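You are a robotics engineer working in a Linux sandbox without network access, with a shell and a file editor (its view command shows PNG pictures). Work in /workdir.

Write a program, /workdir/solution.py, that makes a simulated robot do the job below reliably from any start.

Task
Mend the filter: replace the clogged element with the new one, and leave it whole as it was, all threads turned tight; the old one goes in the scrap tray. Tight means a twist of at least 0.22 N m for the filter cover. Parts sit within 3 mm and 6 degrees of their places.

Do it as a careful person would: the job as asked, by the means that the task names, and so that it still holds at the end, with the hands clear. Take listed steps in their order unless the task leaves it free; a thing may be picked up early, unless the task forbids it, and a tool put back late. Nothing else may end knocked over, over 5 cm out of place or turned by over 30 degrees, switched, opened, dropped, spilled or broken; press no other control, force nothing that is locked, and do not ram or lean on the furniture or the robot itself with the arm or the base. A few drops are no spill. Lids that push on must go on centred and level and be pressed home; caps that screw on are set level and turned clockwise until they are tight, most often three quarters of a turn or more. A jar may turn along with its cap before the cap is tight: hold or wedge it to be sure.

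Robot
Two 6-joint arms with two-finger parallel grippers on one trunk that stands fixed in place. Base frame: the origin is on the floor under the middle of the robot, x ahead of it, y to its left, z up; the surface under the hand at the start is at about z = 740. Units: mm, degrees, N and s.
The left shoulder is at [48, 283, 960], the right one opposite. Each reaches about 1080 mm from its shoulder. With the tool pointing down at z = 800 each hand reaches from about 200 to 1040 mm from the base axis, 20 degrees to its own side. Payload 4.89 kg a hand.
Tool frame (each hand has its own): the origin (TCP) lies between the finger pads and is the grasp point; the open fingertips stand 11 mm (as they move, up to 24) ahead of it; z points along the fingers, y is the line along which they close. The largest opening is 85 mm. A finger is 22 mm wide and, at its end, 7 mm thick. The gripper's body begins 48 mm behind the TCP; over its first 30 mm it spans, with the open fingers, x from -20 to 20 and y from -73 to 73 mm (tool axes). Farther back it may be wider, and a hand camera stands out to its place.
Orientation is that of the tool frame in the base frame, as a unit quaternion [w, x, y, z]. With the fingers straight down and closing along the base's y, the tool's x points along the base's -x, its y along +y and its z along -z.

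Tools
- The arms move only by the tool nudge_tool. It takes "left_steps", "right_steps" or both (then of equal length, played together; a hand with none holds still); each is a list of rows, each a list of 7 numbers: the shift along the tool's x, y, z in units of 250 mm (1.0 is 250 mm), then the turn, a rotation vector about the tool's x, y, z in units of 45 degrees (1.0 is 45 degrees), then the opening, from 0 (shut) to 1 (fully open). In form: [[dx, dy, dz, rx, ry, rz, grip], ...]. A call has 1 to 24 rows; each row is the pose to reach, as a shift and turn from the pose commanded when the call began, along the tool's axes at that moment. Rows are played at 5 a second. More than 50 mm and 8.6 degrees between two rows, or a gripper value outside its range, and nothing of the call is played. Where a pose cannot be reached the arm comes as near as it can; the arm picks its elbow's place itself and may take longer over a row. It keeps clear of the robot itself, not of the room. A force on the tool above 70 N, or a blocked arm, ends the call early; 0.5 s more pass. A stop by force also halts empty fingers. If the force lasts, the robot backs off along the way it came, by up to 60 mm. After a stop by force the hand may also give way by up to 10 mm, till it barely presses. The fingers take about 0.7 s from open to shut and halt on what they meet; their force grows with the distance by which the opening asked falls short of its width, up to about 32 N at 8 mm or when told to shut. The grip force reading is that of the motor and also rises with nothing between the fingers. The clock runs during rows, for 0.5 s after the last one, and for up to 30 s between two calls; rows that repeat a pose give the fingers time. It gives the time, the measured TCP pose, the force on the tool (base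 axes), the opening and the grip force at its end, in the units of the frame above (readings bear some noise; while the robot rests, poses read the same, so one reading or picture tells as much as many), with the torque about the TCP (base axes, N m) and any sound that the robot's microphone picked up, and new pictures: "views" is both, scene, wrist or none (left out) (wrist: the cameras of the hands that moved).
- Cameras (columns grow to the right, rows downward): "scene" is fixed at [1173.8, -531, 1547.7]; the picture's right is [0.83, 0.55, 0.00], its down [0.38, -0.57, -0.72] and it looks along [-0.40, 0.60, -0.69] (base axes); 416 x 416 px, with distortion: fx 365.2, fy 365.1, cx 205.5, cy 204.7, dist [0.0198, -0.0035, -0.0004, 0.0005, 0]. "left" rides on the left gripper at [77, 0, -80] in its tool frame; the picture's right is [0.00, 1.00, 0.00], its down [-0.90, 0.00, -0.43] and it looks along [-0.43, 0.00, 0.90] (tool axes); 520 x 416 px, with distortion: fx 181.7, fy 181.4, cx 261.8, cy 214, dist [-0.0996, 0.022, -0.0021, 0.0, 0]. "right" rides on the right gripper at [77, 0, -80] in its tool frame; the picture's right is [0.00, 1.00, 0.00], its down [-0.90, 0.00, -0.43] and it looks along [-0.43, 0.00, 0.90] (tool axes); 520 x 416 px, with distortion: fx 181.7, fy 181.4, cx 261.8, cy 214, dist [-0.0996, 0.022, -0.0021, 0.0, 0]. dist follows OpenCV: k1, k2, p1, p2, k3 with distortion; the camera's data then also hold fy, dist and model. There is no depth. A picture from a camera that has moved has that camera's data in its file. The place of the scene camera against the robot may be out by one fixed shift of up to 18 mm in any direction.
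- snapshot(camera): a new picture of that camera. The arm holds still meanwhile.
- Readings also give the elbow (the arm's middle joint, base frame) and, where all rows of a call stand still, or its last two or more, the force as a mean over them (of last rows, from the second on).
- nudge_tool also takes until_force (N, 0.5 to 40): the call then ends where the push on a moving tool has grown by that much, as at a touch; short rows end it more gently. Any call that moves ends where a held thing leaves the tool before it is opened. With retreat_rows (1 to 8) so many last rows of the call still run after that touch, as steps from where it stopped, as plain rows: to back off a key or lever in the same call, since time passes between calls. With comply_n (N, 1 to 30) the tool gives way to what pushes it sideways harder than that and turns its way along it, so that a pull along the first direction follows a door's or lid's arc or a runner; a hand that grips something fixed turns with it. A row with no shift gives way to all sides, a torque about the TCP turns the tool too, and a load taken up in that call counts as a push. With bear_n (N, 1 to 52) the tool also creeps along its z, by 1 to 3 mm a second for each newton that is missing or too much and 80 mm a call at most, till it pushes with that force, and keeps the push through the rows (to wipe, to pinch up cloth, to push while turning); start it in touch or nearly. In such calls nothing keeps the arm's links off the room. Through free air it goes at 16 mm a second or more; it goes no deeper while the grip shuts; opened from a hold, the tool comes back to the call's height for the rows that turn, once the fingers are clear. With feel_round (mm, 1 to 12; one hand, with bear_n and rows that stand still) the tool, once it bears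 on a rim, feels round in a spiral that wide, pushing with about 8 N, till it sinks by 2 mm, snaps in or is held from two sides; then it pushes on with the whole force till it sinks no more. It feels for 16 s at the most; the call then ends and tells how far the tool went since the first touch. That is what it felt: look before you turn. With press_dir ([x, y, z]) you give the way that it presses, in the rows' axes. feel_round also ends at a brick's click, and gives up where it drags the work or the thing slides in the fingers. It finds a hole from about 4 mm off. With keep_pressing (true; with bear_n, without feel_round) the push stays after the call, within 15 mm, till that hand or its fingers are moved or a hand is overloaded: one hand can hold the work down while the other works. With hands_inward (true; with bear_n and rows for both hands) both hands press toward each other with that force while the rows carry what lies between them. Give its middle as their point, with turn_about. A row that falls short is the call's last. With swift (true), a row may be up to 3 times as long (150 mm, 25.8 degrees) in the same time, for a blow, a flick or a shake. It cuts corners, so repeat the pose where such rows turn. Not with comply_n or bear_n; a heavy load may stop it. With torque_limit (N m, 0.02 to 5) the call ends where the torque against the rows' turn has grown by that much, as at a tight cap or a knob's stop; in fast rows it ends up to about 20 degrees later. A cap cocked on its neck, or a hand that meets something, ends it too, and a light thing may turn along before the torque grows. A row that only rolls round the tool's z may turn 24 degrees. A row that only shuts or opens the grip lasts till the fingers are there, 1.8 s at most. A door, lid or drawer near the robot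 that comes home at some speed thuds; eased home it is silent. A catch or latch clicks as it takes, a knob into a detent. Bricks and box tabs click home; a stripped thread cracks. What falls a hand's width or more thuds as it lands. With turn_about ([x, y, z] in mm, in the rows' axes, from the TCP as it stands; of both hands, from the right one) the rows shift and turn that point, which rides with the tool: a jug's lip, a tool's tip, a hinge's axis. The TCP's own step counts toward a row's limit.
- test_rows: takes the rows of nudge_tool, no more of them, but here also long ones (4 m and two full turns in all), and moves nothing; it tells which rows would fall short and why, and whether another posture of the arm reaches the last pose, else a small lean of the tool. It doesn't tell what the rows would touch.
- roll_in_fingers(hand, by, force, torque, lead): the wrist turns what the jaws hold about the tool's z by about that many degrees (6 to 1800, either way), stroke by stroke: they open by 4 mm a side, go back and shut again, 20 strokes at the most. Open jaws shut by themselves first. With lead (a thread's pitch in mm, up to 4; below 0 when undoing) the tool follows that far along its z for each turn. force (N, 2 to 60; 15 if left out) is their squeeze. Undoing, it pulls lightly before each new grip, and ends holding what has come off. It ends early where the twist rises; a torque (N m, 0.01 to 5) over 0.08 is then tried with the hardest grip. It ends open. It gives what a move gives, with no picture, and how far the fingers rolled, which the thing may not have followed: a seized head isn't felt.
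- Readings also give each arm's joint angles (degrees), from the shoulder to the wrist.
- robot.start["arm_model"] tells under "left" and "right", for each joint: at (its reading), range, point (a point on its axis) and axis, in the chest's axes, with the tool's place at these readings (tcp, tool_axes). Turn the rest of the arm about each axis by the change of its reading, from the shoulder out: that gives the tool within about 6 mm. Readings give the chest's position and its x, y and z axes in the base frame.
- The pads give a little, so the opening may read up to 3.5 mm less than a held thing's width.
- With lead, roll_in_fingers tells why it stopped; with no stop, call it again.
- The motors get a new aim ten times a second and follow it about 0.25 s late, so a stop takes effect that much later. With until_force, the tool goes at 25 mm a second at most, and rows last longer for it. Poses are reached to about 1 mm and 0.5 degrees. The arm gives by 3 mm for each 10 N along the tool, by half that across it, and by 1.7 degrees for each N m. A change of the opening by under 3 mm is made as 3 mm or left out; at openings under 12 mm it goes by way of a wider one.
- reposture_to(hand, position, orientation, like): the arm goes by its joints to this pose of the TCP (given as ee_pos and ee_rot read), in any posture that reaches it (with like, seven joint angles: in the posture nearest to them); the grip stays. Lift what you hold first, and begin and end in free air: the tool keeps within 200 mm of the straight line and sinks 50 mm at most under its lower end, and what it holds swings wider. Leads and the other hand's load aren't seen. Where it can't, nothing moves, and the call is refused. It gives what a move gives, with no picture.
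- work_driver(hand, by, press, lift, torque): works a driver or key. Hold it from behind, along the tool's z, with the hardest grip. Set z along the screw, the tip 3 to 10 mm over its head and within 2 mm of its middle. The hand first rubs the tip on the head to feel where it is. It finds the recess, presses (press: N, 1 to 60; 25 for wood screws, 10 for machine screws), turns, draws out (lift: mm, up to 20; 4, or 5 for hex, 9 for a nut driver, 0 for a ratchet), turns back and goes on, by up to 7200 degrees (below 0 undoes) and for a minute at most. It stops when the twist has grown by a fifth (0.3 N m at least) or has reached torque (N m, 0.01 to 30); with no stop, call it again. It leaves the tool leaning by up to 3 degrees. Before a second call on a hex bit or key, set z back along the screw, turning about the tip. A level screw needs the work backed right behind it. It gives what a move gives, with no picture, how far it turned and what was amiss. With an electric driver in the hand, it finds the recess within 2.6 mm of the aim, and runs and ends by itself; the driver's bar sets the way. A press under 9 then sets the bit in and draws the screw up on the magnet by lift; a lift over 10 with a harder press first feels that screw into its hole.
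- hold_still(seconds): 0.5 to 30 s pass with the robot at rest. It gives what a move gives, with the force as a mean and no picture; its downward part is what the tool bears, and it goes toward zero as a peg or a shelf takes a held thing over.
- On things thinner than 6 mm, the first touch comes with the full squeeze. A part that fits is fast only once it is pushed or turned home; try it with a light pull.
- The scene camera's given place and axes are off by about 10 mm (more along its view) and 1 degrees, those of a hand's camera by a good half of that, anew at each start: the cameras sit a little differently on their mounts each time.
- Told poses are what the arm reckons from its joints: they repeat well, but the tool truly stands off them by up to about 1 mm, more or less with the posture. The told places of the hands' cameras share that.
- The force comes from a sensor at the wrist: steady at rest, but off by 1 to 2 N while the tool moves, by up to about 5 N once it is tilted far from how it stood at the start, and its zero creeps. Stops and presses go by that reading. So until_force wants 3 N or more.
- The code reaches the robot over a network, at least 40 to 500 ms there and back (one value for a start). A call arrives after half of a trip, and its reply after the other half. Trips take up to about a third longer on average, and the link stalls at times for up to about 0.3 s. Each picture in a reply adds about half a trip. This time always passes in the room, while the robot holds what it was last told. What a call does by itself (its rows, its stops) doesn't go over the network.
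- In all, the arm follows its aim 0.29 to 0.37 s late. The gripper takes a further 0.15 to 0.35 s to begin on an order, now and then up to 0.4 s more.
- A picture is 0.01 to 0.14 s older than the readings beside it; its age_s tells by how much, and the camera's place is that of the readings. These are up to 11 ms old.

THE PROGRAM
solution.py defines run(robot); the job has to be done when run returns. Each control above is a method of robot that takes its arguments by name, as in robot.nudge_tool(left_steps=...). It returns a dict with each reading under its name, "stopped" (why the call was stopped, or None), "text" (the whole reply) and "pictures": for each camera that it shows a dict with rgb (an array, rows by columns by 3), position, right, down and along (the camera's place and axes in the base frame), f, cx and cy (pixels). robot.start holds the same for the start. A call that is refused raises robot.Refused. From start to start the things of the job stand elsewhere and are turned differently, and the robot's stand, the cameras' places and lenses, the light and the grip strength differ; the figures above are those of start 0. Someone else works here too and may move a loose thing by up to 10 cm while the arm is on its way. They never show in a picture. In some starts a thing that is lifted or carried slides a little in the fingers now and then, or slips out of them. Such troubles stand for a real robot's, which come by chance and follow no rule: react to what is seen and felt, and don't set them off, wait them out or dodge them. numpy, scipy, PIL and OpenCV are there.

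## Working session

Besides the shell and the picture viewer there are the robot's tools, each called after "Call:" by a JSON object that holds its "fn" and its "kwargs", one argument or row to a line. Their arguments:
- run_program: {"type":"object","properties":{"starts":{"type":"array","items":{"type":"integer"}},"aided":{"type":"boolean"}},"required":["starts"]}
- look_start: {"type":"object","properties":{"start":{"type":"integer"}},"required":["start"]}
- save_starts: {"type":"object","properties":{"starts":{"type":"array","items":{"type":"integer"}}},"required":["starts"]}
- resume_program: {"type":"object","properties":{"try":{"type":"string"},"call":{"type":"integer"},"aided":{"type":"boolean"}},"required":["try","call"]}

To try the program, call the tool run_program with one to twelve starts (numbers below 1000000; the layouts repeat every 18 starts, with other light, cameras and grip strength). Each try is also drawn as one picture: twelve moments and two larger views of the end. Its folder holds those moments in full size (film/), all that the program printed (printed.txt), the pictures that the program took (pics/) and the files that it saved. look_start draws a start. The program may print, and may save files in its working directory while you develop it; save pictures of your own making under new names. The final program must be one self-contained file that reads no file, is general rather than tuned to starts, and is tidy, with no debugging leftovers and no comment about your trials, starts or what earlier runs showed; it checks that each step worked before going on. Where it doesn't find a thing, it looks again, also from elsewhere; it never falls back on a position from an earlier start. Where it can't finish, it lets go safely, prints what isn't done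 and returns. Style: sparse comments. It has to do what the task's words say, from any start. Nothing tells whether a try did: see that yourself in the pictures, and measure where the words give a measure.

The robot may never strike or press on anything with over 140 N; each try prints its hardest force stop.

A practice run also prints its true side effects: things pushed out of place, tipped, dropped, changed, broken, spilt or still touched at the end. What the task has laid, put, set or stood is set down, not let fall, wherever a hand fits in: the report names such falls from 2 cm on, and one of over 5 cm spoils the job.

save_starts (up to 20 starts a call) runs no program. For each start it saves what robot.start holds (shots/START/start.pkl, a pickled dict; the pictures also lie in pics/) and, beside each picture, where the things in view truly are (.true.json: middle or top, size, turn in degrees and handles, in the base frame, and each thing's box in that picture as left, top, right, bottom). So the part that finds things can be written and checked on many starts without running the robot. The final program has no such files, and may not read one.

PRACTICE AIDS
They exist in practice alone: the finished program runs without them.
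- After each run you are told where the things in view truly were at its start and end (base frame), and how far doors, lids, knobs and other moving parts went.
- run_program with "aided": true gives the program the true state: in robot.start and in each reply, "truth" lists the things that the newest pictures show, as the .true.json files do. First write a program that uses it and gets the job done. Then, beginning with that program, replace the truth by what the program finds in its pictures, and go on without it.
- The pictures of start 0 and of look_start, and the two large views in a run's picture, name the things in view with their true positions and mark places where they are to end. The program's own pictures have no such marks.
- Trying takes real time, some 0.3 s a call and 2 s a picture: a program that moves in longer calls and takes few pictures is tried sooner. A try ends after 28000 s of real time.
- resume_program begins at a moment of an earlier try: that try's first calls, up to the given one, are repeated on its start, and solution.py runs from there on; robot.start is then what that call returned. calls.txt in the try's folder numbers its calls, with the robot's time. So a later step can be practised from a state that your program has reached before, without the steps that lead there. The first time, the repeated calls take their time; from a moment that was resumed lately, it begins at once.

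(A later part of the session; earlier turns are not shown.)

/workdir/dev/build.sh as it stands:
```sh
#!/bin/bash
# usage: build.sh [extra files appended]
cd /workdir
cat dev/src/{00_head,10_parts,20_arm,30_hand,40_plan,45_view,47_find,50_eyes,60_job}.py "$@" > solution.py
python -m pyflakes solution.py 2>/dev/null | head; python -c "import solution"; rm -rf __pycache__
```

```bash
cd /workdir && cat dev/src/60_job.py
```

```text
# ---------------------------------------------------------------- the job

TIGHT = 0.36
STACK = ('old element', 'new element', 'valve', 'spring', 'cover')
SPIRAL = [np.zeros(3)] + [radius * direction(angle) for radius, angles in ((1.1, (0, 180, 90, 270)), (2.0, (0, 180, 60, 240, 120, 300)))
                          for angle in angles]


class Job(Eyes):
    def __init__(self, robot):
        super().__init__(robot)
        self.move = None
        self.shifts = dict.fromkeys(PARTS, 0)
        self.bumps = self.changes = 0
        self.flats = None        # a heading across two of the cover's flats
        self.screwed = True
        self.laid = set()        # parts set where they have to end,
        self.unchecked = set()   # and those of them that want a look
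        self.wanted = STACK

    # ---- carrying

    def free_spots(self, name, near):
        """Bare places on the table in front of the leaflet, as rows of (x, y, cost), nearest first."""
        room, offsets = self.room, np.arange(-540.0, 541.0, 30.0)
        points = np.array([room['filter'].centre + [a, b, 5] for a in offsets for b in offsets])
        points = points[(room.beyond_leaflet(points) < -40) & self.top.bare(points)]
        skip = (name, *room.riders(name))
        gap = np.minimum(room.gap(points, skip), room.gap(points + 25 * UP, skip)) - PARTS[name].radius
        gap[room.without(*skip).ground(points) > TABLE + 1] = 0
        others = [np.linalg.norm(points - room[n].centre, axis=1) for n in PARTS if n in room and n not in skip]
        crowd = np.maximum(0, 120 - np.min(others + [np.full(len(points), 999.0)], 0))
        cost = 0.5 * np.linalg.norm(points[:, :2] - near[:2], axis=1) + 2 * np.maximum(0, 45 - gap) + crowd
        spots = np.column_stack([points[:, :2], cost])[gap > 18]
        return spots[np.argsort(spots[:, 2])]

    def ready_spots(self, name, spots):
        """Those spots from which the main hand can take the standing part with its fingers straight down."""
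        part, hand = PARTS[name], self.main
        held = grasp(part, 0.0, 0.0, [(part.seat - part.floor, 0.0, 0.0)])
        spots = spots[np.linalg.norm(spots[:, :2] - hand.arm.base[:2], axis=1) < hand.arm.upper + hand.arm.fore + 80][:60]
        centres = np.column_stack([spots[:, :2], np.full(len(spots), TABLE + part.half)])
        cost = np.min([comfort(hand, self.room, holding(held, centres, hand.facing(centres) + roll, 0.0), 50.0,
                               min(85.0, part.width + 26.0), skip=(name, *self.room.riders(name))) for roll in (-90, -45, 0, 45, 90)], 0)
        return np.column_stack([spots[:, :2], spots[:, 2] + cost])[np.isfinite(cost)]

    def plan(self, name, goals, hands=None, leans=LEANS, pose=None):
        if not len(goals.spots):
            return None
        riders = self.room.riders(name)
        seated = pose is None and self.room.on_filter(name) and self.room[name].tilt < 12
        return plan_move(self.room, name, pose or self.room[name], goals, hands or [self.main, self.other(self.main)],
                         leans[np.abs(leans) <= 20] if riders else leans, seated, riders, 20.0 * min(self.bumps + self.changes // 2, 4))

    def take(self, name, move):
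        """Go over a part, look at it again, grip it and lift it."""
        hand, before, self.move = self.use(move.hand), self.room[name], move
        if hand.opening > move.opening + 3:
            hand.grip(move.opening)
        hand.go(raised(move.pick, move.hover))
        if hand.opening < move.opening - 3:
            hand.grip(move.opening)
        pose, riders = self.inspect(hand, name), self.room.riders(name)
        if np.linalg.norm(pose.centre - before.centre) > 6 or pose.axis @ before.axis < 0.99:
            raise Changed()
        yaw = move.pick[3] + wrap(heading(pose.axis) - heading(before.axis)) * (4 < pose.tilt < 176)
        pick = holding(move.held.moved([0, np.median(hand.middles or 0), 0]), pose.centre[None], [yaw], move.pick[4])[0]
        hand.settle(raised(pick, move.hover))
        self.room.forget(name)
        self.laid -= {name, *riders}
        if hand.follow([pick], 4.0, until_force=5):
            raise Bumped(f'a finger met something on the way down to the {name}')
        hand.settle(pick)
        hand.grip(0)
        if abs(hand.width - PARTS[name].width) > 4.5:
            raise Bumped(f'the fingers shut to {hand.width} mm on the {name}')
        self.note_grip(hand, name, pose, riders)
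        if move.lift > 12 and hand.follow([raised(pick, 8.0)], 2.0, until_force=15):
            raise Bumped(f'the {name} is stuck')
        hand.follow([raised(pick, move.lift)], 12.0)

    def release(self, move):
        hand = move.hand
        load = {name: hand.in_room(pose) for name, pose in hand.load}
        name = hand.load[0][0]
        hand.grip(PARTS[name].loose)
        self.room.update(load)
        rest = at(load[name].centre, move.goals.ground + PARTS[name].height(move.goals.tilt))
        self.room.put(name, Pose(rest, direction(heading(load[name].axis), move.goals.tilt)))
        hand.rise(max(move.hover, 30.0))
        return set(load)

    def set_down(self, move):
        hand, name = move.hand, move.hand.load[0][0]
        hand.go(raised(move.place, move.goals.lift))
        if not any(hand.follow([raised(move.place, by)], step, until_force=3.5) for by, step in ((14.0, 3.0), (-12.0, 1.6))):
            raise Bumped(f'nothing under the {name}')
        if hand.pose[2] > move.place[2] + 20:
            raise Bumped(f'something under the {name}')
        return self.release(move)

    def way_up(self, name, spots, pose, steps):
        """The first of at most so many moves that leave a part standing."""
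        part = PARTS[name]
        if steps == 1:
            return self.plan(name, Goals(spots[::max(1, len(spots) // 24)]), pose=pose)
        now = pose or self.room[name]
        roomy = spots[self.room.gap(np.column_stack([spots[:, :2], np.full(len(spots), TABLE + 5)]), (name,)) > 75]
        for tilt in [t for t in part.rests[1:] if -100 < t - now.tilt < 25]:
            for spot, way in itertools.product(roomy[::max(1, len(roomy) // 14)], np.arange(0.0, 360.0 if tilt < 180 else 1.0, 45.0)):
                there = Pose(at(spot, TABLE + part.height(tilt)), direction(way, tilt))
                move = self.plan(name, Goals(spot, tilt=tilt, headings=np.array([way])), pose=pose)
                if move and self.way_up(name, spots, there, steps - 1):
                    return move
        return None

    def bring_near(self, name):
        """One move toward having a part stand on the table within easy reach of the main hand."""
        pose = self.room[name]
        move = self.plan(name, Goals(self.ready_spots(name, self.free_spots(name, self.room['filter'].centre))[:30]))
        spots = self.free_spots(name, pose.centre)[:200]
        if pose.tilt < 20:
            move = move or self.plan(name, Goals(self.ready_spots(name, spots)))
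        for steps in (1, 2, 3):
            move = move or self.way_up(name, spots, None, steps)
        self.shifts[name] += 1
        if self.shifts[name] > 14:
            raise Astray([name], 'cannot move')
        if move is None:
            return self.roll_out(name)
        self.take(name, move)
        self.set_down(move)
        if pose.tilt > 4:
            self.unsure.add(name)
        else:
            self.inspect(move.hand, name)

    def roll_out(self, name):
        """Stroke a part out of a place where the fingers cannot get round it."""
        stroke = plan_stroke(self.room, name, self.hands)
        if stroke is None:
            raise Astray([name], 'cannot reach')
        hand, start, end = stroke
        self.use(hand).grip(0)
        hand.go(raised(start, 25.0))
        self.unsure.add(name)
        hand.follow([raised(start, -8.0)], 1.2, until_force=3.5)
        hand.follow([hand.pose + end - start], 2.0, until_force=20)
        hand.rise(35.0)
        hand.grip(50.0)

    def scrap(self, name):
        tray, tilt = self.room['tray'], self.room[name].tilt
        offsets = np.array([(a, b, 0) for a in (-30, -15, 0, 15, 30) for b in (-12, 0, 12)], float)
        spots = np.column_stack([tray.world(offsets)[:, :2], 2 * np.linalg.norm(offsets, axis=1)])
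        if tilt < 45:
            goals = Goals(spots, TABLE + TRAY_FLOOR)
        else:
            goals = Goals(np.repeat(spots[4:11:3], 2, 0), TABLE + TRAY_FLOOR, 90.0, tray.yaw + np.tile([0.0, 180.0], 3))
        move = self.plan(name, goals)
        if self.room.in_place(name) and (move is None or self.bumps > 2):
            return self.lay({name})
        if move is None:
            return self.bring_near(name)
        self.take(name, move)
        move.hand.go(raised(move.place, goals.lift))
        view = self.look(move.hand)
        if not self.confirm([view], 'tray'):
            self.search(['tray'], [view])
        move.place[:2] += self.room['tray'].world(tray.local(at(move.spot, TABLE)))[:2] - move.spot[:2]
        self.lay(self.set_down(move))

    # ---- putting back

    def lay(self, names):
        self.laid |= names
        self.unchecked |= names

    def install(self, name):
        part, hand, room = PARTS[name], self.main, self.room
        under = {'valve': ('filter', 'new element'), 'spring': ('valve',)}.get(name, ('filter',))
        seat = at(np.mean([room[each].centre for each in under], 0), TABLE + part.seat)
        goals = Goals(at(seat, 0), seat[2] - part.half, floor=TABLE + part.floor, lift=part.mouth + 5 - part.seat + part.half)
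        move = self.plan(name, goals, [hand], np.zeros(1)) if room[name].tilt < 4 else None
        if move is None:
            return self.bring_near(name)
        self.take(name, move)
        hand.go(raised(move.place, goals.lift))
        self.insert(move, seat)
        if name == 'cover':
            self.screw_on()
        else:
            self.lay(self.release(move))

    def insert(self, move, seat):
        """Lower the held part to its seat. Where it catches on an edge, try a little to the sides."""
        hand, (name, held), aim = move.hand, move.hand.load[0], seat

        def over(point, height):
            return raised(holding(held, point[None], move.place[3:4], -pitch(held))[0], height)

        if name != 'spring':
            self.check_grip(hand)
        hand.settle(over(aim, move.goals.lift))
        for catch in PARTS[name].catches:
            doubt = 3.0
            for offset in SPIRAL:
                point = aim + offset @ tool_axes(move.place).T
                hand.follow([over(point, catch + doubt)], 3.0, until_force=4)
                if hand.pose[2] > over(point, catch + doubt + 3)[2]:
                    raise Bumped(f'something is in the way of the {name}')
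                hand.settle(over(point, catch + doubt))
                if hand.sink(doubt + 1.7):
                    aim = point
                    break
                catch, doubt = hand.pose[2] - over(point, 0.0)[2], 2.0
                hand.follow([over(point, catch + doubt)])
            else:
                raise Bumped(f'the {name} does not go in')
        hand.follow([over(aim, -6.0)], 1.0, until_force=3.5)
        if hand.pose[2] > over(aim, 4.0)[2]:
            raise Bumped(f'the {name} does not go home')

    def check(self):
        """Look at what has been laid uppermost on the filter, or else in the tray."""
        name = max(self.unchecked, key=STACK.index)
        under = {name} if name == 'old element' else set(STACK[1:STACK.index(name) + 1])
        name = 'valve' if name in self.room.riders('valve') else name
        views = self.close_views(name, 2, None if name == 'old element' else [self.main])
        if not views:
            raise NoWay(f'no view of the {name}')
        self.unchecked -= {name, *self.room.riders(name)}
        if name == 'old element':
            self.confirm(views, 'tray')
        if self.confirm(views, name, 3.0 * (name != 'old element')) and 'tray' in self.room and self.room.in_place(name):
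            self.unchecked -= under

    # ---- the thread

    def grip_cover(self, roll):
        """Grip the cover on the filter across two flats, with the wrist rolled about so far. Gives force and twist before."""
        hand, centre = self.use(self.main), self.room.seat('cover', -THREAD / 2).centre
        yaw = hand.facing(centre) + roll
        pose = np.array([*centre + tip_reach(58) * UP, yaw + (self.flats - yaw + 15) % 30 - 15, 0.0])
        if hand.opening < 85:
            hand.grip(85.0)
        if np.linalg.norm(hand.pose[:3] - pose[:3]) > 15:
            hand.go(raised(pose, 45.0))
            if hand.follow([pose], 5.0, until_force=7):
                raise Bumped('a finger met the cover')
        elif abs(hand.pose[3] - pose[3]) > 2:
            hand.roll(hand.pose[3] - pose[3], step=23.0)
        hand.settle(pose)
        rest = hand.feel()
        hand.grip(0)
        if abs(hand.width - 58.5) > 4:
            raise Bumped(f'the fingers shut to {hand.width} mm on the cover')
        if np.hypot(*(hand.feel()[0] - rest[0])[:2]) > 25:
            raise Bumped('the cover is not midway between the fingers')
        return rest

    def turn_cover(self, angle, **options):
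        """Clockwise by this angle, following the thread. Gives the angle made and whether the twist ended it."""
        hand, start, stopped = self.main, self.main.pose[3], False
        for share in np.diff(np.linspace(0, angle, 1 + int(np.ceil(abs(angle) / 190)))):
            stopped = stopped or hand.roll(share, share / 360 * PITCH, **options)
        self.flats += hand.pose[3] - start
        return start - hand.pose[3], stopped

    def comes_free(self, rest):
        hand, before = self.main, self.main.pose[2]
        hand.play([[0, 0, -z, 0, 0, 0] for z in (1, 2, 3, 3, 3)])
        free = hand.pose[2] - before > 2 and hand.feel()[0][2] - rest[0][2] > -3
        hand.play([[0, 0, z, 0, 0, 0] for z in (1, 2, 3)])
        return free

    def unscrew(self):
        for _ in range(10):
            rest = self.grip_cover(-135.0)
            self.turn_cover(-270.0)
            if self.comes_free(rest):
                self.main.grip(85.0)
                self.room['cover'], self.screwed = self.room.seat('cover'), False
                return
        raise Failed('the cover does not come off')

    def pull_tight(self, rest):
        for _ in range(14):
            self.turn_cover(2.5)
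            if self.main.feel()[1][2] - rest[1][2] > TIGHT:
                return True
        return False

    def screw_on(self):
        hand, turned = self.main, 0.0
        hand.load, self.flats, self.screwed = [], hand.pose[3], True
        self.room['cover'] = self.room.seat('cover')
        while turned < 1900:
            rest = self.grip_cover(135.0)
            if turned < 300:
                hand.play([[0, 0, 0.8, 0, 0, 0], [0, 0, 1.5, 0, 0, 0]])
            angle, stopped = self.turn_cover(255.0, torque_limit=0.2)
            turned += max(angle, 30.0)
            if stopped and self.pull_tight(rest):
                hand.grip(85.0)
                hand.rise(45.0)
                self.room['cover'] = self.room.seat('cover', -min(THREAD, turned / 360 * PITCH))
                return self.lay({'cover'} | self.laid & {'old element'})
        raise Bumped('the cover does not get tight')

    # ---- mishaps

    def put_aside(self, hand):
        """Set what the hand holds down on the table, upright if that can be done."""
        (name, held), move = hand.load[0], self.move
        part, centre = PARTS[name], hand.in_room(held).centre
        if np.linalg.norm((centre - self.room['filter'].centre)[:2]) < 30:
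            if hand.follow([raised(hand.pose, max(0.0, TABLE + part.mouth + 5 + part.half - centre[2]))], 3.0, until_force=20):
                raise Bumped(f'the {name} is stuck')
        spots = self.free_spots(name, centre)[:60]
        for tilt, sign in itertools.product(part.rests, (1, -1)):
            lean, move.goals = wrap(-pitch(held) - sign * tilt), Goals(spots, tilt=tilt)
            if len(spots) and LEANS.min() - 3 <= lean <= LEANS.max() + 3:
                _, places, costs = placings(hand, self.room, name, held, move.goals, lean, ())
                if np.isfinite(costs).any():
                    move.place = places[np.argmin(costs + 0.2 * np.abs(places[:, 3] - hand.pose[3]))]
                    self.set_down(move)
                    return self.unsure.add(name)
        raise Bumped(f'no place for the {name}')

    def let_go(self, hand):
        """Lower whatever is still between the fingers until it bears on something, open them and draw back."""
        hand.load = []
        hand.feel()
        if hand.opening == 0 and hand.width > 8:
            with contextlib.suppress(Bumped):
                hand.follow([raised(hand.pose, min(0.0, TABLE + 22 - hand.pose[2]))], 2.0, until_force=4)
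        if hand.opening == 0:
            hand.grip(min(85.0, max(hand.width + 18, 50.0)))
        with contextlib.suppress(Bumped):
            hand.rise(np.clip(TABLE + 160 - hand.pose[2], 15.0, 60.0))

    def recover(self, trouble):
        hand = self.active
        self.unchecked = set(self.laid)
        while self.unsure:
            self.room.forget(self.unsure.pop())
        if hand.load and not isinstance(trouble, Dropped):
            with contextlib.suppress(Bumped, Dropped):
                return self.put_aside(hand)
        self.let_go(hand)

    # ---- the order of work

    def next_part(self):
        """The first part that is not yet where it has to end. What was laid on top of it has to come off again."""
        self.laid = {name for name in self.laid if self.room.in_place(name)}
        name = next((name for name in self.wanted if name not in self.laid), None)
        if name in STACK[1:]:
            self.laid &= set(STACK[:STACK.index(name)])
        self.unchecked &= self.laid
        return name

    def step(self):
        """Do the next thing. Gives False when nothing is left."""
        room = self.room
        lost = [name for name in ('tray', 'cover', *self.wanted[:-1]) if name not in room]
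        if self.flats is None:
            self.survey()
            self.flats = float(room['filter'].yaw)
        elif lost:
            self.search(lost, itertools.chain([self.look(self.active)], self.scan(self.active.tool.centre, 230.0, lowest=LOW + 30)))
        elif self.unsure:
            self.examine(max(self.unsure))
        else:
            name = self.next_part()
            in_way = [each for each in STACK[:0:-1] if each not in self.laid and room.on_filter(each) and each not in room.riders('valve')]
            if self.screwed and 'cover' not in self.laid:
                self.unscrew()
            elif in_way:
                self.bring_near(in_way[0])
            elif self.unchecked:
                self.check()
            elif name == 'old element':
                self.scrap(name)
            elif name:
                self.install(name)
            else:
                return False
        return True

    def mend(self):
        self.get_ready()
        for _ in range(100):
            try:
                if not self.step():
                    return
            except Changed:
                self.changes += 1
            except (Bumped, Dropped) as trouble:
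                self.bumps += isinstance(trouble, Bumped)
                if self.bumps > 10:
                    raise
                self.recover(trouble)
            except Astray as trouble:
                # The filter can still be made whole when only the old element has got away.
                inside = 'old element' in self.room and self.room.on_filter('old element')
                if trouble.names != ['old element'] or inside:
                    raise
                self.wanted = STACK[1:]
                self.laid.discard('old element')
                self.unsure.discard('old element')
        raise Failed('too many mishaps')

    def withdraw(self):
        for hand in (self.active, self.other(self.active)):
            with contextlib.suppress(Bumped, Failed):
                hand.go(hand.home)


def run(robot):
    job, why = Job(robot), 'the old element has got away'
    try:
        job.mend()
    except Exception as trouble:
        why = trouble
        if job.active.opening == 0:
            with contextlib.suppress(Bumped, Failed):
                job.recover(trouble)
    job.withdraw()
    missing = [name for name in STACK if name not in job.laid]
    if missing:
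        print(f'Not done ({why}). Not in place: the ' + ', the '.join(missing) + '.')
```

```bash
cd /workdir && cat dev/src/45_view.py
```

```text
# ---------------------------------------------------------------- pictures

# How each material looks beside the table's wood: redness, blueness and log brightness, then their spreads.
LOOKS = {
    'wood': ((0.02, -0.02, -0.2), (0.05, 0.07, 0.5)),
    'red': ((1.1, 0.07, -0.4), (0.3, 0.1, 0.45)),
    'blue': ((-0.36, 1.0, -0.1), (0.1, 0.25, 0.5)),
    'brass': ((0.1, -0.25, -0.2), (0.2, 0.2, 0.5)),
    'steel': ((-0.14, 0.29, 0.15), (0.08, 0.08, 0.45)),
    'metal': ((-0.18, 0.26, -0.15), (0.08, 0.11, 0.35)),
    'black': ((-0.12, 0.27, -0.65), (0.08, 0.1, 0.45)),
    'paper': ((0.03, -0.47, -0.65), (0.1, 0.14, 0.5)),
    'sludge': ((0.09, -0.05, -1.95), (0.11, 0.13, 0.4)),
    'hole': ((0.0, -0.05, -1.8), (0.15, 0.3, 0.55)),
    'wire': ((-0.12, 0.24, -0.25), (0.07, 0.1, 0.55)),
    'print': ((-0.14, 0.27, 0.65), (0.06, 0.06, 0.3)),
    'any': ((0.0, 0.1, -0.3), (0.4, 0.4, 1.0)),
}
LOOK = {name: index for index, name in enumerate(LOOKS)}


def gripper_shape(width):
    tip, half = tip_reach(width), width / 2
    solids = [block((-38, 38), (-42, 42), (-150, -57), 'any')]
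    for side in (1, -1):
        for profile, thick in (([(half - 0.5, tip - 42), (half + 15, tip - 42), (half + 9, tip + 1.5), (half - 0.5, tip + 1.5)], 12.5),
                               ([(5, -75), (76, -75), (76, -55), (half + 26, tip - 34), (half - 3, tip - 34)], 20)):
            solids.append(Prism((np.array(profile) * [side, 1])[::side], -thick, thick, 'any'))
    return Thing(solids)


def contours(mask, breadth):
    broad = cv2.morphologyEx(mask, cv2.MORPH_OPEN, np.ones((breadth, breadth)))
    return cv2.findContours(broad, cv2.RETR_EXTERNAL, cv2.CHAIN_APPROX_SIMPLE)[0]


class Top:
    """The table's top as a grid of 10 mm cells: where wood was seen, and how far in from its rim each cell is."""

    def __init__(self):
        self.cells = np.stack(np.meshgrid(np.arange(100.0, 1500, 10), np.arange(-1000.0, 1000, 10), TABLE, indexing='ij'), -1)[:, :, 0]
        self.wood = np.zeros(self.cells.shape[:2], np.uint8)
        self.inward = np.full(self.wood.shape, 1e3)

    def see(self, view):
        pixels, steep = view.pixels(self.cells), unit(view.eye - self.cells)[..., 2] > 0.4
        wood = view.inside(pixels) & steep & (sample(view.wood.astype(np.float32), pixels) > 0.5)
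        self.wood |= cv2.medianBlur(wood.astype(np.uint8), 3)
        pieces = contours(cv2.drawContours(np.zeros_like(self.wood), contours(self.wood, 5), -1, 1, cv2.FILLED), 19)
        pieces = [piece for piece in pieces if cv2.contourArea(piece) > 0.25 * max(map(cv2.contourArea, pieces))]
        if pieces:
            hull = cv2.fillConvexPoly(np.zeros_like(self.wood), cv2.convexHull(np.vstack(pieces)), 1)
            self.inward = 10 * cv2.distanceTransform(hull, cv2.DIST_L2, 3)

    def cell(self, points):
        index = np.clip(np.round((points[..., :2] - self.cells[0, 0, :2]) / 10), 0, np.array(self.wood.shape) - 1).astype(int)
        return index[..., 0], index[..., 1]

    def holds(self, points, margin=0.0):
        return self.inward[self.cell(points)] > margin

    def bare(self, points):
        return (cv2.blur(self.wood.astype(np.float32), (7, 7))[self.cell(points)] > 0.85) & self.holds(points, 120)


class View:
    """A picture with its camera. The mount is the camera's shift and turn from where it is told to be."""

    def __init__(self, picture, mount, top, tool=None, width=85.0):
        self.picture, self.mount, self.top, self.tool, self.gripper = picture, mount, top, tool, gripper_shape(width)
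        self.told = np.column_stack([picture[key] for key in ('right', 'down', 'along')])
        self.focal, self.middle = np.array([picture['f'], picture.get('fy', picture['f'])]), np.array([picture['cx'], picture['cy']])
        self.dist = np.array(picture.get('dist', np.zeros(5)), float)
        rgb = np.asarray(picture['rgb'], np.float32)
        self.shape = np.array(rgb.shape[1::-1])
        self.beside_wood = rgb / self.wood_colour(rgb)
        soft = cv2.GaussianBlur(self.beside_wood, (0, 0), 0.9)
        level = soft.mean(2) + 0.06
        tints = (soft[..., ::2] - soft[..., 1:2]) / level[..., None]
        self.wood = (np.abs(tints).max(2) < 0.11) & (level > 0.42)
        wood = self.wood.astype(np.float32)
        light = (cv2.GaussianBlur(level * wood, (0, 0), 22) + 0.05) / (cv2.GaussianBlur(wood, (0, 0), 22) + 0.05)
        self.tones = np.dstack([tints, np.log(level / light)])

    def wood_colour(self, rgb):
        """The commonest of the browner colours where the view meets the middle of the table."""
        pixels = pixel_grid(self, (0, 0), self.shape * [1, 0.65], 3).reshape(-1, 2)
        rays = self.rays(pixels)
        places = self.eye + rays * (TABLE - self.eye[2]) / np.minimum(rays[:, 2:], -1e-3)
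        middle = (np.abs(places[:, :2] - [780, 0]) < [350, 480]).all(1)
        colours = cv2.blur(rgb, (3, 3))[pixels[:, 1], pixels[:, 0]][middle | (middle.sum() < 1500)] + 1
        colours = colours[(colours[:, 0] < 2 * colours[:, 1]) & (colours[:, 1] > 0.5 * np.median(colours[:, 1]))]
        blue = colours[:, 2] / colours[:, 1]
        colours = colours[np.abs(blue - np.percentile(blue, 20)) < 0.06]
        return (np.median(colours / colours[:, 1:2], 0) * np.median(colours[:, 1])).astype(np.float32)

    @property
    def eye(self):
        return self.picture['position'] + self.told @ self.mount[:3]

    @property
    def axes(self):
        return self.told @ cv2.Rodrigues(np.radians(self.mount[3:]))[0]

    def pixels(self, points):
        seen = (points - self.eye) @ self.axes
        flat = np.clip(seen[..., :2] / np.maximum(seen[..., 2:], 1e-3), -3, 3)
        k1, k2, p1, p2, k3 = self.dist
        r2 = (flat * flat).sum(-1, keepdims=True)
        bent = flat * (1 + r2 * (k1 + r2 * (k2 + r2 * k3)) + 2 * (flat @ [p2, p1])[..., None]) + r2 * [p2, p1]
        return bent * self.focal + self.middle

    def rays(self, pixels):
        lens = np.array([[self.focal[0], 0, self.middle[0]], [0, self.focal[1], self.middle[1]], [0, 0, 1]])
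        flat = cv2.undistortPointsIter(np.reshape(pixels, (-1, 1, 2)).astype(float), lens, self.dist, None, None, (1, 20, 0))[:, 0]
        return unit(np.column_stack([flat, np.ones(len(flat))]) @ self.axes.T)

    def inside(self, pixels, margin=0):
        return ((pixels >= margin) & (pixels <= self.shape - 1 - margin)).all(-1)

    def behind(self, room, rays):
        """Depth and look of what the rays meet among the table, the known things and the gripper."""
        depth = (TABLE - self.eye[2]) / np.minimum(rays[:, 2], -1e-3)
        look = np.where(self.top.holds(self.eye + rays * depth[:, None], 55), LOOK['wood'], LOOK['any'])
        shapes = [(THINGS[name], pose) for name, pose in room.items()] + [(self.gripper, self.tool)] * (self.tool is not None)
        for thing, pose in shapes:
            close = np.flatnonzero(np.linalg.norm(np.cross(rays, pose.centre - self.eye), axis=1) < thing.size)
            if len(close):
                near, its = thing.cast(pose.local(self.eye), rays[close] @ pose.frame)
                first = near < depth[close]
                depth[close[first]], look[close[first]] = near[first], its[first]
        return depth, look

    def gains(self, pixels, known):
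        """For each pixel and look, from -1 to 1: how much better that look explains it than the known one."""
        means, spreads = np.array(list(LOOKS.values())).transpose(1, 0, 2)
        tones = self.tones[pixels[:, 1], pixels[:, 0], None]
        fits = np.maximum(-0.5 * (((tones - means) / spreads) ** 2).sum(2) - np.log(spreads).sum(1), -1.0)
        # Nothing counts in favour off the table, nor in front of the leaflet with its pictures of the parts.
        gains = np.where(known[:, None] >= LOOK['print'], np.minimum(fits - fits.max(1, keepdims=True) + 2, 0),
                         fits - fits[np.arange(len(known)), known, None])
        # Bare steel may mirror anything, so little counts against it.
        worst = np.where(np.arange(len(LOOKS)) == LOOK['steel'], -0.3, -1.0)
        return np.clip(gains / 3, worst, 1) * (np.arange(len(LOOKS)) != LOOK['any'])


def pixel_grid(view, low, high, step):
    low, high = np.maximum(low, 0), np.minimum(high, view.shape - 1)
    return np.stack(np.meshgrid(*(np.arange(a, b, step) for a, b in zip(low, high))), -1).round().astype(int)


def sample(image, pixels):
    grid = np.asarray(pixels, np.float32)
    return cv2.remap(image, grid[..., 0], grid[..., 1], cv2.INTER_LINEAR, borderMode=cv2.BORDER_REPLICATE)


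def outline(view, room, name, reach):
    """Seen points of a thing's outline in its own frame, their normals in the picture, and where along these an edge lies."""
    pose = room[name]
    points, runs = (np.vstack(both) for both in zip(*(solid.edges(pose.local(view.eye)) for solid in THINGS[name].sharp)))
    world = pose.world(points)
    pixels = view.pixels(world)
    normals = unit((view.pixels(pose.world(points + 0.1 * runs)) - pixels)[:, ::-1] * [1, -1])
    distance = np.linalg.norm(world - view.eye, axis=1)
    seen = view.inside(pixels, reach + 2) & (view.behind(room, unit(world - view.eye))[0] > distance - 0.3)
    if seen.sum() < 6:
        return np.zeros((0, 3)), np.zeros((0, 2)), np.zeros(0)
    points, pixels, normals, distance = points[seen], pixels[seen], normals[seen], distance[seen]
    # An edge is of use where the model has different looks on its two sides, and the fingers are on neither.
    (near_a, look_a), (near_b, look_b) = (view.behind(room, view.rays(pixels + side * normals)) for side in (-0.15, 0.15))
    useful = (look_a != look_b) & (look_a != LOOK['any']) & (look_b != LOOK['any'])
    steps = np.arange(-reach - 1, reach + 1.1, 0.25)
    lines = pixels[:, None] + steps[:, None] * normals[:, None]
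    soft = cv2.GaussianBlur(view.beside_wood, (0, 0), 0.6)
    colours = np.mean([sample(soft, lines + side * normals[:, None, ::-1] * [1, -1]) for side in (-1, 0, 1)], 0)
    change = colours[:, 4:] - colours[:, :-4]
    change = np.linalg.norm(change - 0.7 * change.mean(2, keepdims=True), axis=2)
    steps = steps[2:-2]
    peaks = (change[:, 1:-1] >= change[:, :-2]) & (change[:, 1:-1] > change[:, 2:])
    best = 1 + np.argmax(peaks * change[:, 1:-1] * np.exp(-0.5 * (steps[1:-1] / (0.7 * reach)) ** 2), 1)
    a, b, c = (change[np.arange(len(best)), best + k] for k in (-1, 0, 1))
    found = steps[best] + 0.25 * np.clip(0.5 * (a - c) / np.minimum(a - 2 * b + c, -1e-9), -1, 1)
    useful &= (b >= a) & (b >= c) & (b > 0.025)
    return points[useful], normals[useful], ((pixels * normals).sum(1) + found)[useful]


def fit_edges(views, room, names, apply, spreads, reaches=(5, 3, 2, 1.5)):
    """Find the values with which apply lays the things' outlines on the edges in the views. Gives them and the edges' misses."""
    values, spreads = np.zeros(len(spreads)), np.array(spreads, float)
    for reach in reaches:
        apply(values)
        found = [(view, name, *outline(view, room, name, reach)) for view in views for name in names]

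        def misses(trial):
            apply(trial)
            return np.concatenate([(view.pixels(room[name].world(points)) * normals).sum(1) - edge
                                   for view, name, points, normals, edge in found])

        for _ in range(4):
            now = misses(values)
            slopes = np.column_stack([(misses(values + 1e-2 * step) - now) / 1e-2 for step in np.eye(len(values))])
            weighted = slopes.T / (1 + (now / (0.25 * reach)) ** 2)
            values = values - np.linalg.solve(weighted @ slopes + np.diag(4 / spreads ** 2), weighted @ now + 4 * values / spreads ** 2)
    return values, misses(values)
```

```bash
cd /workdir && cat dev/src/47_find.py; cat dev/trace.py dev/stress.py dev/which.py dev/after.sh; cat dev/e8.py
```

```text
# ---------------------------------------------------------------- finding things

MARKS = {'leaflet': ['print'], 'filter': ['red'], 'tray': ['metal'], 'cover': ['black'], 'valve': ['blue'], 'spring': ['wire'],
         'old element': ['sludge', 'steel'], 'new element': ['paper', 'steel']}


class Patch:
    """The pixels round a place in one view, to try poses of a thing on."""

    def __init__(self, view, room, centre, radius, count=900):
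        ring = view.pixels(centre + radius * np.vstack([np.eye(3), -np.eye(3), direction(np.arange(45, 360, 90))]))
        low, high = np.maximum(ring.min(0), 0), np.minimum(ring.max(0), view.shape)
        step = max(1.0, np.sqrt(np.prod(np.maximum(high - low, 1)) / count))
        pixels = pixel_grid(view, low, high, step).reshape(-1, 2)
        self.eye, self.rays = view.eye, view.rays(pixels) if len(pixels) else np.zeros((0, 3))
        self.depth, self.known = view.behind(room, self.rays)
        self.gains = view.gains(pixels, self.known)
        self.area = (step * np.linalg.norm(centre - view.eye) / view.focal[0]) ** 2 * (self.rays @ view.axes[:, 2]) ** 3

    def score(self, thing, poses):
        """For each pose: the area that speaks for it less the area that speaks against it, and the area that can tell."""
        depth, look = thing.cast(poses.local(self.eye)[:, None], self.rays @ poses.frame)
        shown = (depth < self.depth + 0.5) * self.area
        telling = (self.known < LOOK['print']) & (look != self.known)
        return np.array([(self.gains[np.arange(len(self.rays)), look] * shown).sum(1), (shown * telling).sum(1)])


def evidence(views, room, name, pose):
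    """How well the views bear out a pose, from -1 to 1, and how much of the thing each of them shows."""
    thing = THINGS[name]
    one = Pose(pose.centre[None], pose.axis[None], pose.yaw[None])
    score, area = sum(Patch(view, room.without(name), pose.centre, 1.1 * thing.size).score(thing, one)[:, 0] for view in views)
    return score / max(area, 1.0), area / len(views) / np.prod(np.sort(thing.high - thing.low)[1:])


def borne_out(views, room, name, pose):
    quality, shown = evidence(views, room, name, pose)
    return quality > 0.22 and shown > 0.06


def marked(gains, name):
    return np.maximum(gains[:, [LOOK[look] for look in MARKS[name]]].max(1), 0)


def hints(view, room, name, count=3):
    """Places where the view has a spot of the thing's colour that nothing known accounts for."""
    grid = pixel_grid(view, (0, 0), view.shape, 2)
    pixels = grid.reshape(-1, 2)
    rays = view.rays(pixels)
    depth, known = view.behind(room, rays)
    places = view.eye + rays * depth[:, None]
    gains = marked(view.gains(pixels, known), name).reshape(grid.shape[:2]).astype(np.float32)
    size = 0.22 * THINGS[name].size * view.focal[0] / (view.eye[2] - TABLE)
    spots = cv2.GaussianBlur(gains, (0, 0), size) - 0.8 * cv2.GaussianBlur(gains, (0, 0), 3 * size)
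    peaks = (spots == cv2.dilate(spots, np.ones((2 * int(2 * size) + 1,) * 2))) & (spots > 0.08)
    best = np.argsort(-(spots * peaks).ravel())[:min(count, peaks.sum())]
    lift = {'leaflet': 110.0, 'filter': 0.0}.get(name, 0.45 * (THINGS[name].high - THINGS[name].low)[2])
    return [places[i] + rays[i] * lift / rays[i, 2] for i in best]


def descend(views, room, name, rows, reach, scale, rounds):
    """Improve rows of (x, y, z, tilt, heading) by trial. With no scale for z they rest on what lies under them."""
    thing, rng = THINGS[name], np.random.default_rng(0)
    patches = [Patch(view, room, np.median(rows[:, :3], 0), thing.size + reach) for view in views]
    for _ in range(rounds):
        if not scale[2]:
            rows[:, 2] = room.ground(rows) + thing.height(rows[:, 3]) if name in PARTS else TABLE
        scores = sum(patch.score(thing, pose_of(rows))[0] for patch in patches)
        top, scale = rows[np.argsort(-scores)[:8]], 0.62 * np.array(scale)
        rows = np.vstack([top, top[rng.integers(0, 8, 70)] + rng.normal(size=(70, 5)) * scale])
    return scores.max(), rows


def pose_of(rows):
    return Pose(rows[..., :3], direction(rows[..., 4], rows[..., 3]), rows[..., 4])


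def rest_near(views, room, name, near, spread):
    """For each way to rest, the pose near a place that the views bear out best: (score, pose), best first."""
    rng, room, found = np.random.default_rng(0), room.without(name), []
    for tilt in PARTS[name].rests if name in PARTS else (0,):
        count = 300 if tilt % 180 or name not in PARTS else 100
        headings = rng.uniform(30, 150, count) if name == 'leaflet' else rng.uniform(0, 360, count)
        rows = np.column_stack([near + rng.normal(size=(count, 3)) * spread, np.full(count, tilt), headings])
        rows = descend(views, room, name, rows, 1.5 * spread, [0.6 * spread, 0.6 * spread, 0, 0, 25], 3)[1]
        rows[8:24] = np.tile(rows[:8], (2, 1)) + np.outer(np.repeat([180 * (name != 'leaflet'), 0], 8), [0, 0, 0, 0, 1])
        score, rows = descend(views, room, name, rows, 0.4 * spread, [0.2 * spread, 0.2 * spread, 0, 0, 12], 4)
        found.append((score, pose_of(rows[0])))
    return sorted(found, key=lambda item: -item[0])


def haunts(room, name):
    """Poses that a part can fall into other than on open ground."""
    if name == 'spring':
        return [riding(room['valve'])] if 'valve' in room else []
    return [room.seat(name, over) for over in (0, *PARTS[name].catches)] if name in PARTS else []


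def spot(view, room, name):
    """About where a thing is that may be anywhere in the view, or None."""
    found = [rest_near([view], room, name, near, 6 + 0.3 * THINGS[name].size)[0] for near in hints(view, room, name)]
    for _, pose in sorted(found, key=lambda item: -item[0]):
        quality, shown = evidence([view], room, name, pose)
        if quality > 0.33 and shown > (0.25 if name in PARTS else 0.12) and stands_out(view, room, name, pose):
            return pose
    return next((pose for pose in haunts(room, name) if borne_out([view], room, name, pose)), None)


def merit(views, room, name, pose):
    quality, shown = evidence(views, room, name, pose)
    return quality + 4 * min(shown, 0.15)


def locate(views, room, name, near):
    """The likeliest pose of a part by several views from afar. A single view can mistake how far off it is."""
    places = [near] + [pose.centre for pose in (spot(view, room, name) for view in views) if pose is not None]
    poses = [rest_near(views, room, name, place, 6 + 0.3 * PARTS[name].size)[0][1] for place in places]
    return max(poses + haunts(room, name), key=lambda pose: merit(views, room, name, pose))


def track(views, room, name, rise=0.0):
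    """A thing's pose close to where it was last, resting as it did, give or take a rise."""
    pose, riders, rng = room[name], room.riders(name), np.random.default_rng(0)
    tilted = name in PARTS and 1 < pose.tilt < 179
    turn, spread = 8.0 * (tilted or name not in PARTS), 4 + THINGS[name].size / 30
    scale = np.array([spread, spread, rise + 1e-6, 0, turn])
    for _ in range(3):
        rows = np.tile([*pose.centre, pose.tilt, heading(pose.axis) if tilted else pose.yaw], (90, 1))
        rows[1:] += rng.normal(size=(89, 5)) * scale
        rows = descend(views, room.without(name, *riders), 'laden' if riders else name, rows, 12, 0.6 * scale, 5)[1]
        before, pose = pose, pose_of(rows[0])
        if np.linalg.norm(pose.centre - before.centre) < spread:
            break
    if name == 'spring':
        return pose
    starts = [(pose, (4, 2.5, 1.5)), (pose, (7, 4, 2.5, 1.5))]
    starts += [(room[name], (4, 2.5, 1.5))] * bool(np.linalg.norm(pose.centre - room[name].centre) < 6)
    fits = [sharpen(views, room.having(name, start), name, [4, 4, rise, 0, 0, turn], reaches) for start, reaches in starts]
    return min(fits, key=lambda fit: fit[1])[0]


def coil_axis(views, centre):
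    """The spring's axis: it runs across the lines of its coils in every view."""
    planes = np.zeros((3, 3))
    for view in views:
        middle = view.pixels(centre)
        radius = 9 * view.focal[0] / np.linalg.norm(centre - view.eye)
        pixels = pixel_grid(view, middle - radius, middle + radius, 1).reshape(-1, 2)
        pixels = pixels[np.linalg.norm(pixels - middle, axis=1) < radius]
        if len(pixels) > 20:
            grey = np.log(cv2.GaussianBlur(view.beside_wood.mean(2), (0, 0), 0.6) + 0.1)
            slopes = np.column_stack([cv2.Scharr(grey, -1, *order)[pixels[:, 1], pixels[:, 0]] for order in ((1, 0), (0, 1))])
            (weak, strong), ways = np.linalg.eigh(slopes.T @ slopes)
            normal = unit(np.cross(*view.rays(middle + np.outer([-1, 1], ways[:, 1]))))
            planes += (strong - weak) / (strong + weak + 1e-9) * np.outer(normal, normal)
    choices = np.vstack([direction(np.arange(0.0, 180.0, 2.0)), UP])
    return choices[np.argmin(((choices @ planes) * choices).sum(1))]


def study(views, room, name, near):
    """The pose of a part from several close views, however it lies."""
    part, room, found = PARTS[name], room.without(name), []
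    starts = [pose for _, pose in rest_near(views, room, name, near, 4 + 0.15 * part.size)[:3]]
    for start in starts + [pose for pose in haunts(room, name) if np.linalg.norm((pose.centre - near)[:2]) < 40]:
        rows = np.tile([*start.centre, start.tilt, start.yaw], (60, 1))
        rows[1:] += np.random.default_rng(0).normal(size=(59, 5)) * [2, 2, 3, 6, 6]
        pose = pose_of(descend(views, room, name, rows, 10, [2, 2, 2, 5, 5], 6)[1][0])
        if name == 'spring':
            pose, miss = Pose(pose.centre, coil_axis(views, pose.centre)), 0.0
        else:
            pose, miss = sharpen(views, Room(room, **{name: pose}), name, [3, 3, 3, 12, 12, 12], (5, 4, 3, 2))
        found.append((merit(views, room, name, pose) - miss, pose))
    pose = max(found, key=lambda item: item[0])[1]
    ends = [pose, Pose(pose.centre, -pose.axis)]
    pose = max(ends, key=lambda end: evidence(views, room, name, end)[0] if 180 in part.rests else -end.tilt)
    tilt = min(part.rests, key=lambda rest: abs(rest - pose.tilt))
    height = room.ground(pose.centre[None])[0] + part.height(tilt)
    if abs(tilt - pose.tilt) < 60 / part.size ** 0.6:
        if abs(height - pose.centre[2]) < 3.5:
            return Pose(at(pose.centre, height), direction(heading(pose.axis), tilt))
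        if tilt == 0:
            return Pose(pose.centre)
    return pose


def stands_out(view, room, name, pose):
    """Whether the thing's colour ends at its outline, as that of the floor or a cabinet would not."""
    around = Patch(view, Room(room, **{name: pose}), pose.centre, 1.8 * THINGS[name].size + 10)
    return name == 'leaflet' or (marked(around.gains, name) > 0.5).mean() < 0.15


def sharpen(views, room, name, spreads, reaches=(4, 2.5, 1.5), frame=np.eye(3)):
    """Fit a thing's outline, shifting and turning it on the frame's axes by about the spreads. Gives its pose and the mean miss."""
    trial = Room(room)

    def apply(values):
        trial.update(room.having(name, room[name].moved(frame @ values[:3], frame @ values[3:])))

    misses = fit_edges(views, trial, [name], apply, np.maximum(spreads, 1e-3), reaches)[1]
    return trial[name], np.append(np.minimum(np.abs(misses), 1), [1] * 3).mean()


def find_carton(views):
    """The pose of the carton of wipes, by the strip of tape along its lid, or None."""
    top, found = views[0].top, [(0.55, None)]
    by_table = cv2.dilate(top.inward, np.ones((31, 31))) > 0
    offsets = top.cells[:21, :21] - top.cells[10, 10]
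    for view in views:
        pixels = view.pixels(top.cells + 110 * UP)
        tape, card = (np.float32((np.abs(sample(view.tones, pixels) - tone) < [0.08, 0.11, 0.5]).all(-1) & view.inside(pixels))
                      for tone in ((0.06, -0.18, 0.0), (-0.08, 0.13, 0.1)))
        for yaw in np.arange(0.0, 180.0, 4.0):
            along, across = (np.abs(offsets @ direction(yaw + turn)) for turn in (0, 90))
            strip, flanks = (along < 80) & (across < 23), (along < 80) & (np.abs(across - 42) < 15)
            scores = cv2.filter2D(tape, -1, strip / strip.sum()) * cv2.filter2D(card, -1, flanks / flanks.sum()) * by_table
            found.append((scores.max(), Pose(top.cells.reshape(-1, 3)[scores.argmax()], UP, yaw)))
    return max(found, key=lambda item: item[0])[1]


def align(views, room, mount):
    """Fit the mount of one camera and the pose of the closed filter to views from all sides. Tells whether they all agree."""
    mount[:] = 0
    apparent = [rest_near([view], room.without('cover'), 'filter', room['filter'].centre, 14.0)[0][1] for view in views]
    rows, sides = [np.eye(5)[2:] * 0.3], [np.zeros(3)]
    for view, pose in zip(views, apparent):
        ray = pose.centre - view.eye
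        rows.append(np.hstack([np.eye(2), np.outer(ray[:2] / ray[2], view.told[2]) - view.told[:2]]))
        sides.append(pose.centre[:2])
    first = np.linalg.lstsq(np.vstack(rows), np.concatenate(sides), rcond=None)[0]
    yaw = np.degrees(np.angle(sum(np.exp(2j * np.radians(pose.yaw)) for pose in apparent))) / 2

    def apply(values):
        room['filter'] = Pose(at(first[:2] + values[:2], TABLE), UP, yaw + values[2])
        room['cover'] = room.seat('cover', -THREAD)
        mount[:] = values[3:] + [*first[2:], 0, 0, 0]

    misses = fit_edges(views, room, ['filter', 'cover'], apply, [10, 10, 5, 8, 8, 12, 0.7, 0.7, 0.7], (8, 6, 4, 2.5, 1.5))[1]
    room['filter'] = max((room['filter'].moved(0, turn * UP) for turn in (0, 180)), key=lambda pose: evidence(views, room, 'filter', pose)[0])
    agreed = np.sum(np.abs(misses) < 0.6) / max(len(misses), 100)
    return len(views) > 2 and agreed > 0.65 and min(evidence([view], room, 'filter', room['filter'])[0] for view in views) > 0.7


import pickle, time, traceback
np.set_printoptions(precision=1, suppress=True, linewidth=200)
TRUE = {'cover': 'filter cover', 'valve': 'bypass valve', 'spring': 'hold-down spring', 'old element': 'clogged element', 'new element': 'new element', 'tray': 'scrap tray'}
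QUIET = ('grip_cover', 'turn_cover', 'sink', 'confirm', 'note_grip', 'check_grip')
LOG, LINES, TRUTH, STACKED = [], [], {}, []
def say(*a): LINES.append('%5.0f ' % JOB.reply['t'] + '  ' * len(STACKED) + ' '.join(map(str, a)))
def show(p): return 'None' if p is None else f'{p.centre} t{p.tilt:.0f}' + (f' h{heading(p.axis):.0f}' if 1 < p.tilt < 179 else '')
def off(n, p=None):
    p = p or JOB.room.get(n); t = TRUTH.get(TRUE.get(n))
    if p is None or t is None or 'centre' not in t: return f'{n}: {show(p)}' + (f' true {t.get("centre")} t{t.get("tilt")}' if t else '')
    return f'{n}: {show(p)} off {p.centre - t["centre"]} true t{t["tilt"]}'
def traced(cls, name, after=None):
    f = getattr(cls, name)
    def g(self, *a, **k):
        label = name + ' ' + ' '.join(str(x) for x in a if isinstance(x, (str, Exception)) or isinstance(x, list) and x and isinstance(x[0], str))
        for x in a:
            if isinstance(x, Move): label += f' {x.hand.side} pick {x.pick} place {x.place} tilt {x.goals.tilt} cost {x.cost:.0f}'
        if not (after and name in QUIET): say(label)
        STACKED.append(label.strip())
        try:
            r = f(self, *a, **k)
            if after: say((label + ': ') * (name in QUIET) + after(self, r, *a))
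            return r
        except Exception as e:
            if not getattr(e, 'said', 0): say('!!', type(e).__name__, e, self.active.pose if hasattr(self, 'active') else ''); e.said = 1
            raise
        finally: STACKED.pop()
    setattr(cls, name, g)
def grip_line(s, r, hand, *a):
    n, p = hand.load[0]; t = TRUTH.get(TRUE[n])
    return f'held {p.centre} pitch {np.degrees(np.arctan2(p.axis[0], -p.axis[2])):.1f} w {hand.width}' + (f' true {hand.tool.local(np.array(t["centre"]))} t{t["tilt"]}' if t else '')
for n in ('unscrew', 'bring_near', 'scrap', 'install', 'take', 'insert', 'screw_on', 'recover', 'put_aside', 'let_go', 'search', 'set_down', 'roll_out'): traced(Job, n)
traced(Job, 'examine', lambda s, r, n: off(n) + (' | ' + off('spring') if n == 'valve' else ''))
traced(Job, 'confirm', lambda s, r, v, n, *a: off(n) + ' q %.2f %.2f' % (evidence(v, s.room, n, s.room[n]) if n in s.room else (0, 0)) + (' rider %.2f' % evidence(v, s.room, 'spring', s.room['spring'])[0] if s.room.riders(n) else ''))
traced(Job, 'calibrate', lambda s, r, h: f'{h.side} mount {h.mount} yaw {s.room["filter"].yaw:.1f} ' + off('cover') + f' leaflet {s.room["leaflet"].centre} {s.room["leaflet"].yaw:.0f}')
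traced(Job, 'survey', lambda s, r: f'leaflet {s.room["leaflet"].centre} {s.room["leaflet"].yaw:.0f} true ' + (str(np.array(TRUTH['leaflet']['centre']) - 96.5 * direction(TRUTH['leaflet']['yaw'] + 90.)) + str(TRUTH['leaflet']['yaw']) if 'leaflet' in TRUTH else '') + ' ' + off('tray'))
traced(Job, 'grip_cover', lambda s, r, *a: f'w {s.main.width} force {s.main.read("mean force") - r[0]} at {s.main.pose}'); traced(Job, 'turn_cover', lambda s, r, *a: f'{r[0]:.0f} {r[1]} f {s.main.read("wrist_force")} T {s.main.read("ft_torque")[2]:.2f}'); traced(Job, 'check'); traced(Job, 'note_grip', grip_line); traced(Job, 'check_grip', grip_line)
traced(Job, 'pull_tight', lambda s, r, rest: f'{r} twist {s.main.read("ft_torque")[2] - rest[1][2]:.2f}')
traced(Hand, 'sink', lambda s, r, d: f'{r} at {s.pose} f {s.read("mean force")}')
_spot = spot
def spot(view, room, name):
    p = _spot(view, room, name); say('spot', off(name, p) if p else name + ' none', '%.2f %.2f' % evidence([view], room, name, p) if p else ''); return p
def look(self, hand):
    hand.feel()
    r = self.robot.snapshot(camera=hand.side)
    T = {t['name']: t for t in r.get('truth', [])}; TRUTH.update(T)
    LOG.append(dict(tag='/'.join(s.split(' pick')[0] for s in STACKED), cam=hand.side, pic=r['pictures'][hand.side], truth=T, mount=hand.mount.copy(), t=self.reply['t'],
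                    reply={k: v for k, v in self.reply.items() if k not in ('pictures', 'truth', 'text')},
                    room={n: (p.centre, p.frame, p.yaw) for n, p in self.room.items()}, load=[(n, p.centre, p.axis) for n, p in hand.load]))
    say('look #%d' % (len(LOG) - 1), hand.side, hand.pose)
    view = View(r['pictures'][hand.side], hand.mount, self.top, hand.tool, hand.width)
    self.top.see(view)
    return view
Job.look = look
_init = Job.__init__
def init(self, robot):
    global JOB
    JOB = self; _init(self, robot)
Job.__init__ = init
_mend = Job.mend
def mend(self):
    try: _mend(self)
    except (Failed, Bumped): raise
    except Exception: LINES.append(traceback.format_exc()); print(LINES[-1][-400:]); raise
Job.mend = mend
_run = run
def run(robot):
    t0 = time.process_time()
    try: _run(robot)
    except Exception: LINES.append(traceback.format_exc()); print(LINES[-1][-300:])
    finally:
        open('trace.txt', 'w').write('\n'.join(LINES) + '\n')
        pickle.dump(dict(start=dict(robot.start), log=LOG), open('log.pkl', 'wb'))
        print('pics', len(LOG), 'cpu %.0f' % (time.process_time() - t0), [l.split('!!')[1][:60] for l in LINES if '!!' in l][:8])


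DROPS = {}
_play = Hand.play
def play(self, rows, **options):
    if self.load and self.opening == 0 and self.load[0][0] in DROPS:
        name = self.load[0][0]
        rows = np.array(rows, float)
        moved = np.linalg.norm(np.diff(np.vstack([np.zeros(3), rows[:, :3]]), axis=0), axis=1).cumsum()
        if moved[-1] >= DROPS[name] and options.get('until_force', 10) == 10 and moved[-1] > 8:
            k = int(np.searchsorted(moved, DROPS.pop(name)))
            rows = np.vstack([rows, [rows[-1]] * 4])[:min(k + 4, 24)]
            steps = [[float(v) for v in (*row[:3] / 250, *row[3:] / 45, 0 if i < k - 1 else min(1, (PARTS[name].width + 14) / 85))] for i, row in enumerate(rows)]
            self.job.reply = self.job.robot.nudge_tool(**{self.side + '_steps': steps})
            self.job.reply = self.job.robot.nudge_tool(**{self.side + '_steps': [[0.0] * 7] * 3})
            say('FORCED DROP', name, self.pose)
            raise Dropped()
        DROPS[name] -= moved[-1]
    return _play(self, rows, **options)
Hand.play = play
_run2 = run
def run(robot):
    rng = np.random.default_rng(int(abs(robot.start['pictures']['left']['f']) * 1e4) + int(abs(robot.start['left_ee_pos'][0]) * 10))
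    DROPS.clear()
    for name in WHICH(rng):
        DROPS[name] = rng.uniform(15, {'cover': 750, 'valve': 600, 'spring': 200, 'new element': 260}.get(name, 400))
    print(DROPS)
    _run2(robot)
WHICH = lambda rng: ['new element', 'old element']
#!/bin/bash
# lines of a trace from the first trouble on, up to the cover's install
f=/workdir/runs/$1/trace.txt
awk '/!!/{on=1} on{print} /screw_on/{if(on) exit}' $f | grep -v 'look #\|grip_cover\|turn_cover\|set_down\|  insert \|sink : True\|confirm tray\|confirm old' | cut -c1-150 | head -${2:-60}


def run(robot):
    np.set_printoptions(precision=1, suppress=True, linewidth=200)
    job = Job(robot); hand = job.hands[0]; hand.opening = hand.width
    p = hand.pose; print(p, hand.width, hand.read('joint angles'))
    for z in np.arange(790, 764, -2.):
        hand.follow([np.array([*p[:2], z, *p[3:]])], 4.)
        f = hand.feel()
        print(hand.pose, f[0], (f[1] * 100).round())
        if abs(f[0][2]) > 20: break
    robot.snapshot(camera='left')
```

```bash
cd /workdir && echo "WHICH = lambda rng: ['cover']" > dev/which.py && dev/build.sh dev/trace.py dev/stress.py dev/which.py && tail -3 solution.py
```

```text
    print(DROPS)
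    _run2(robot)
WHICH = lambda rng: ['cover']
```

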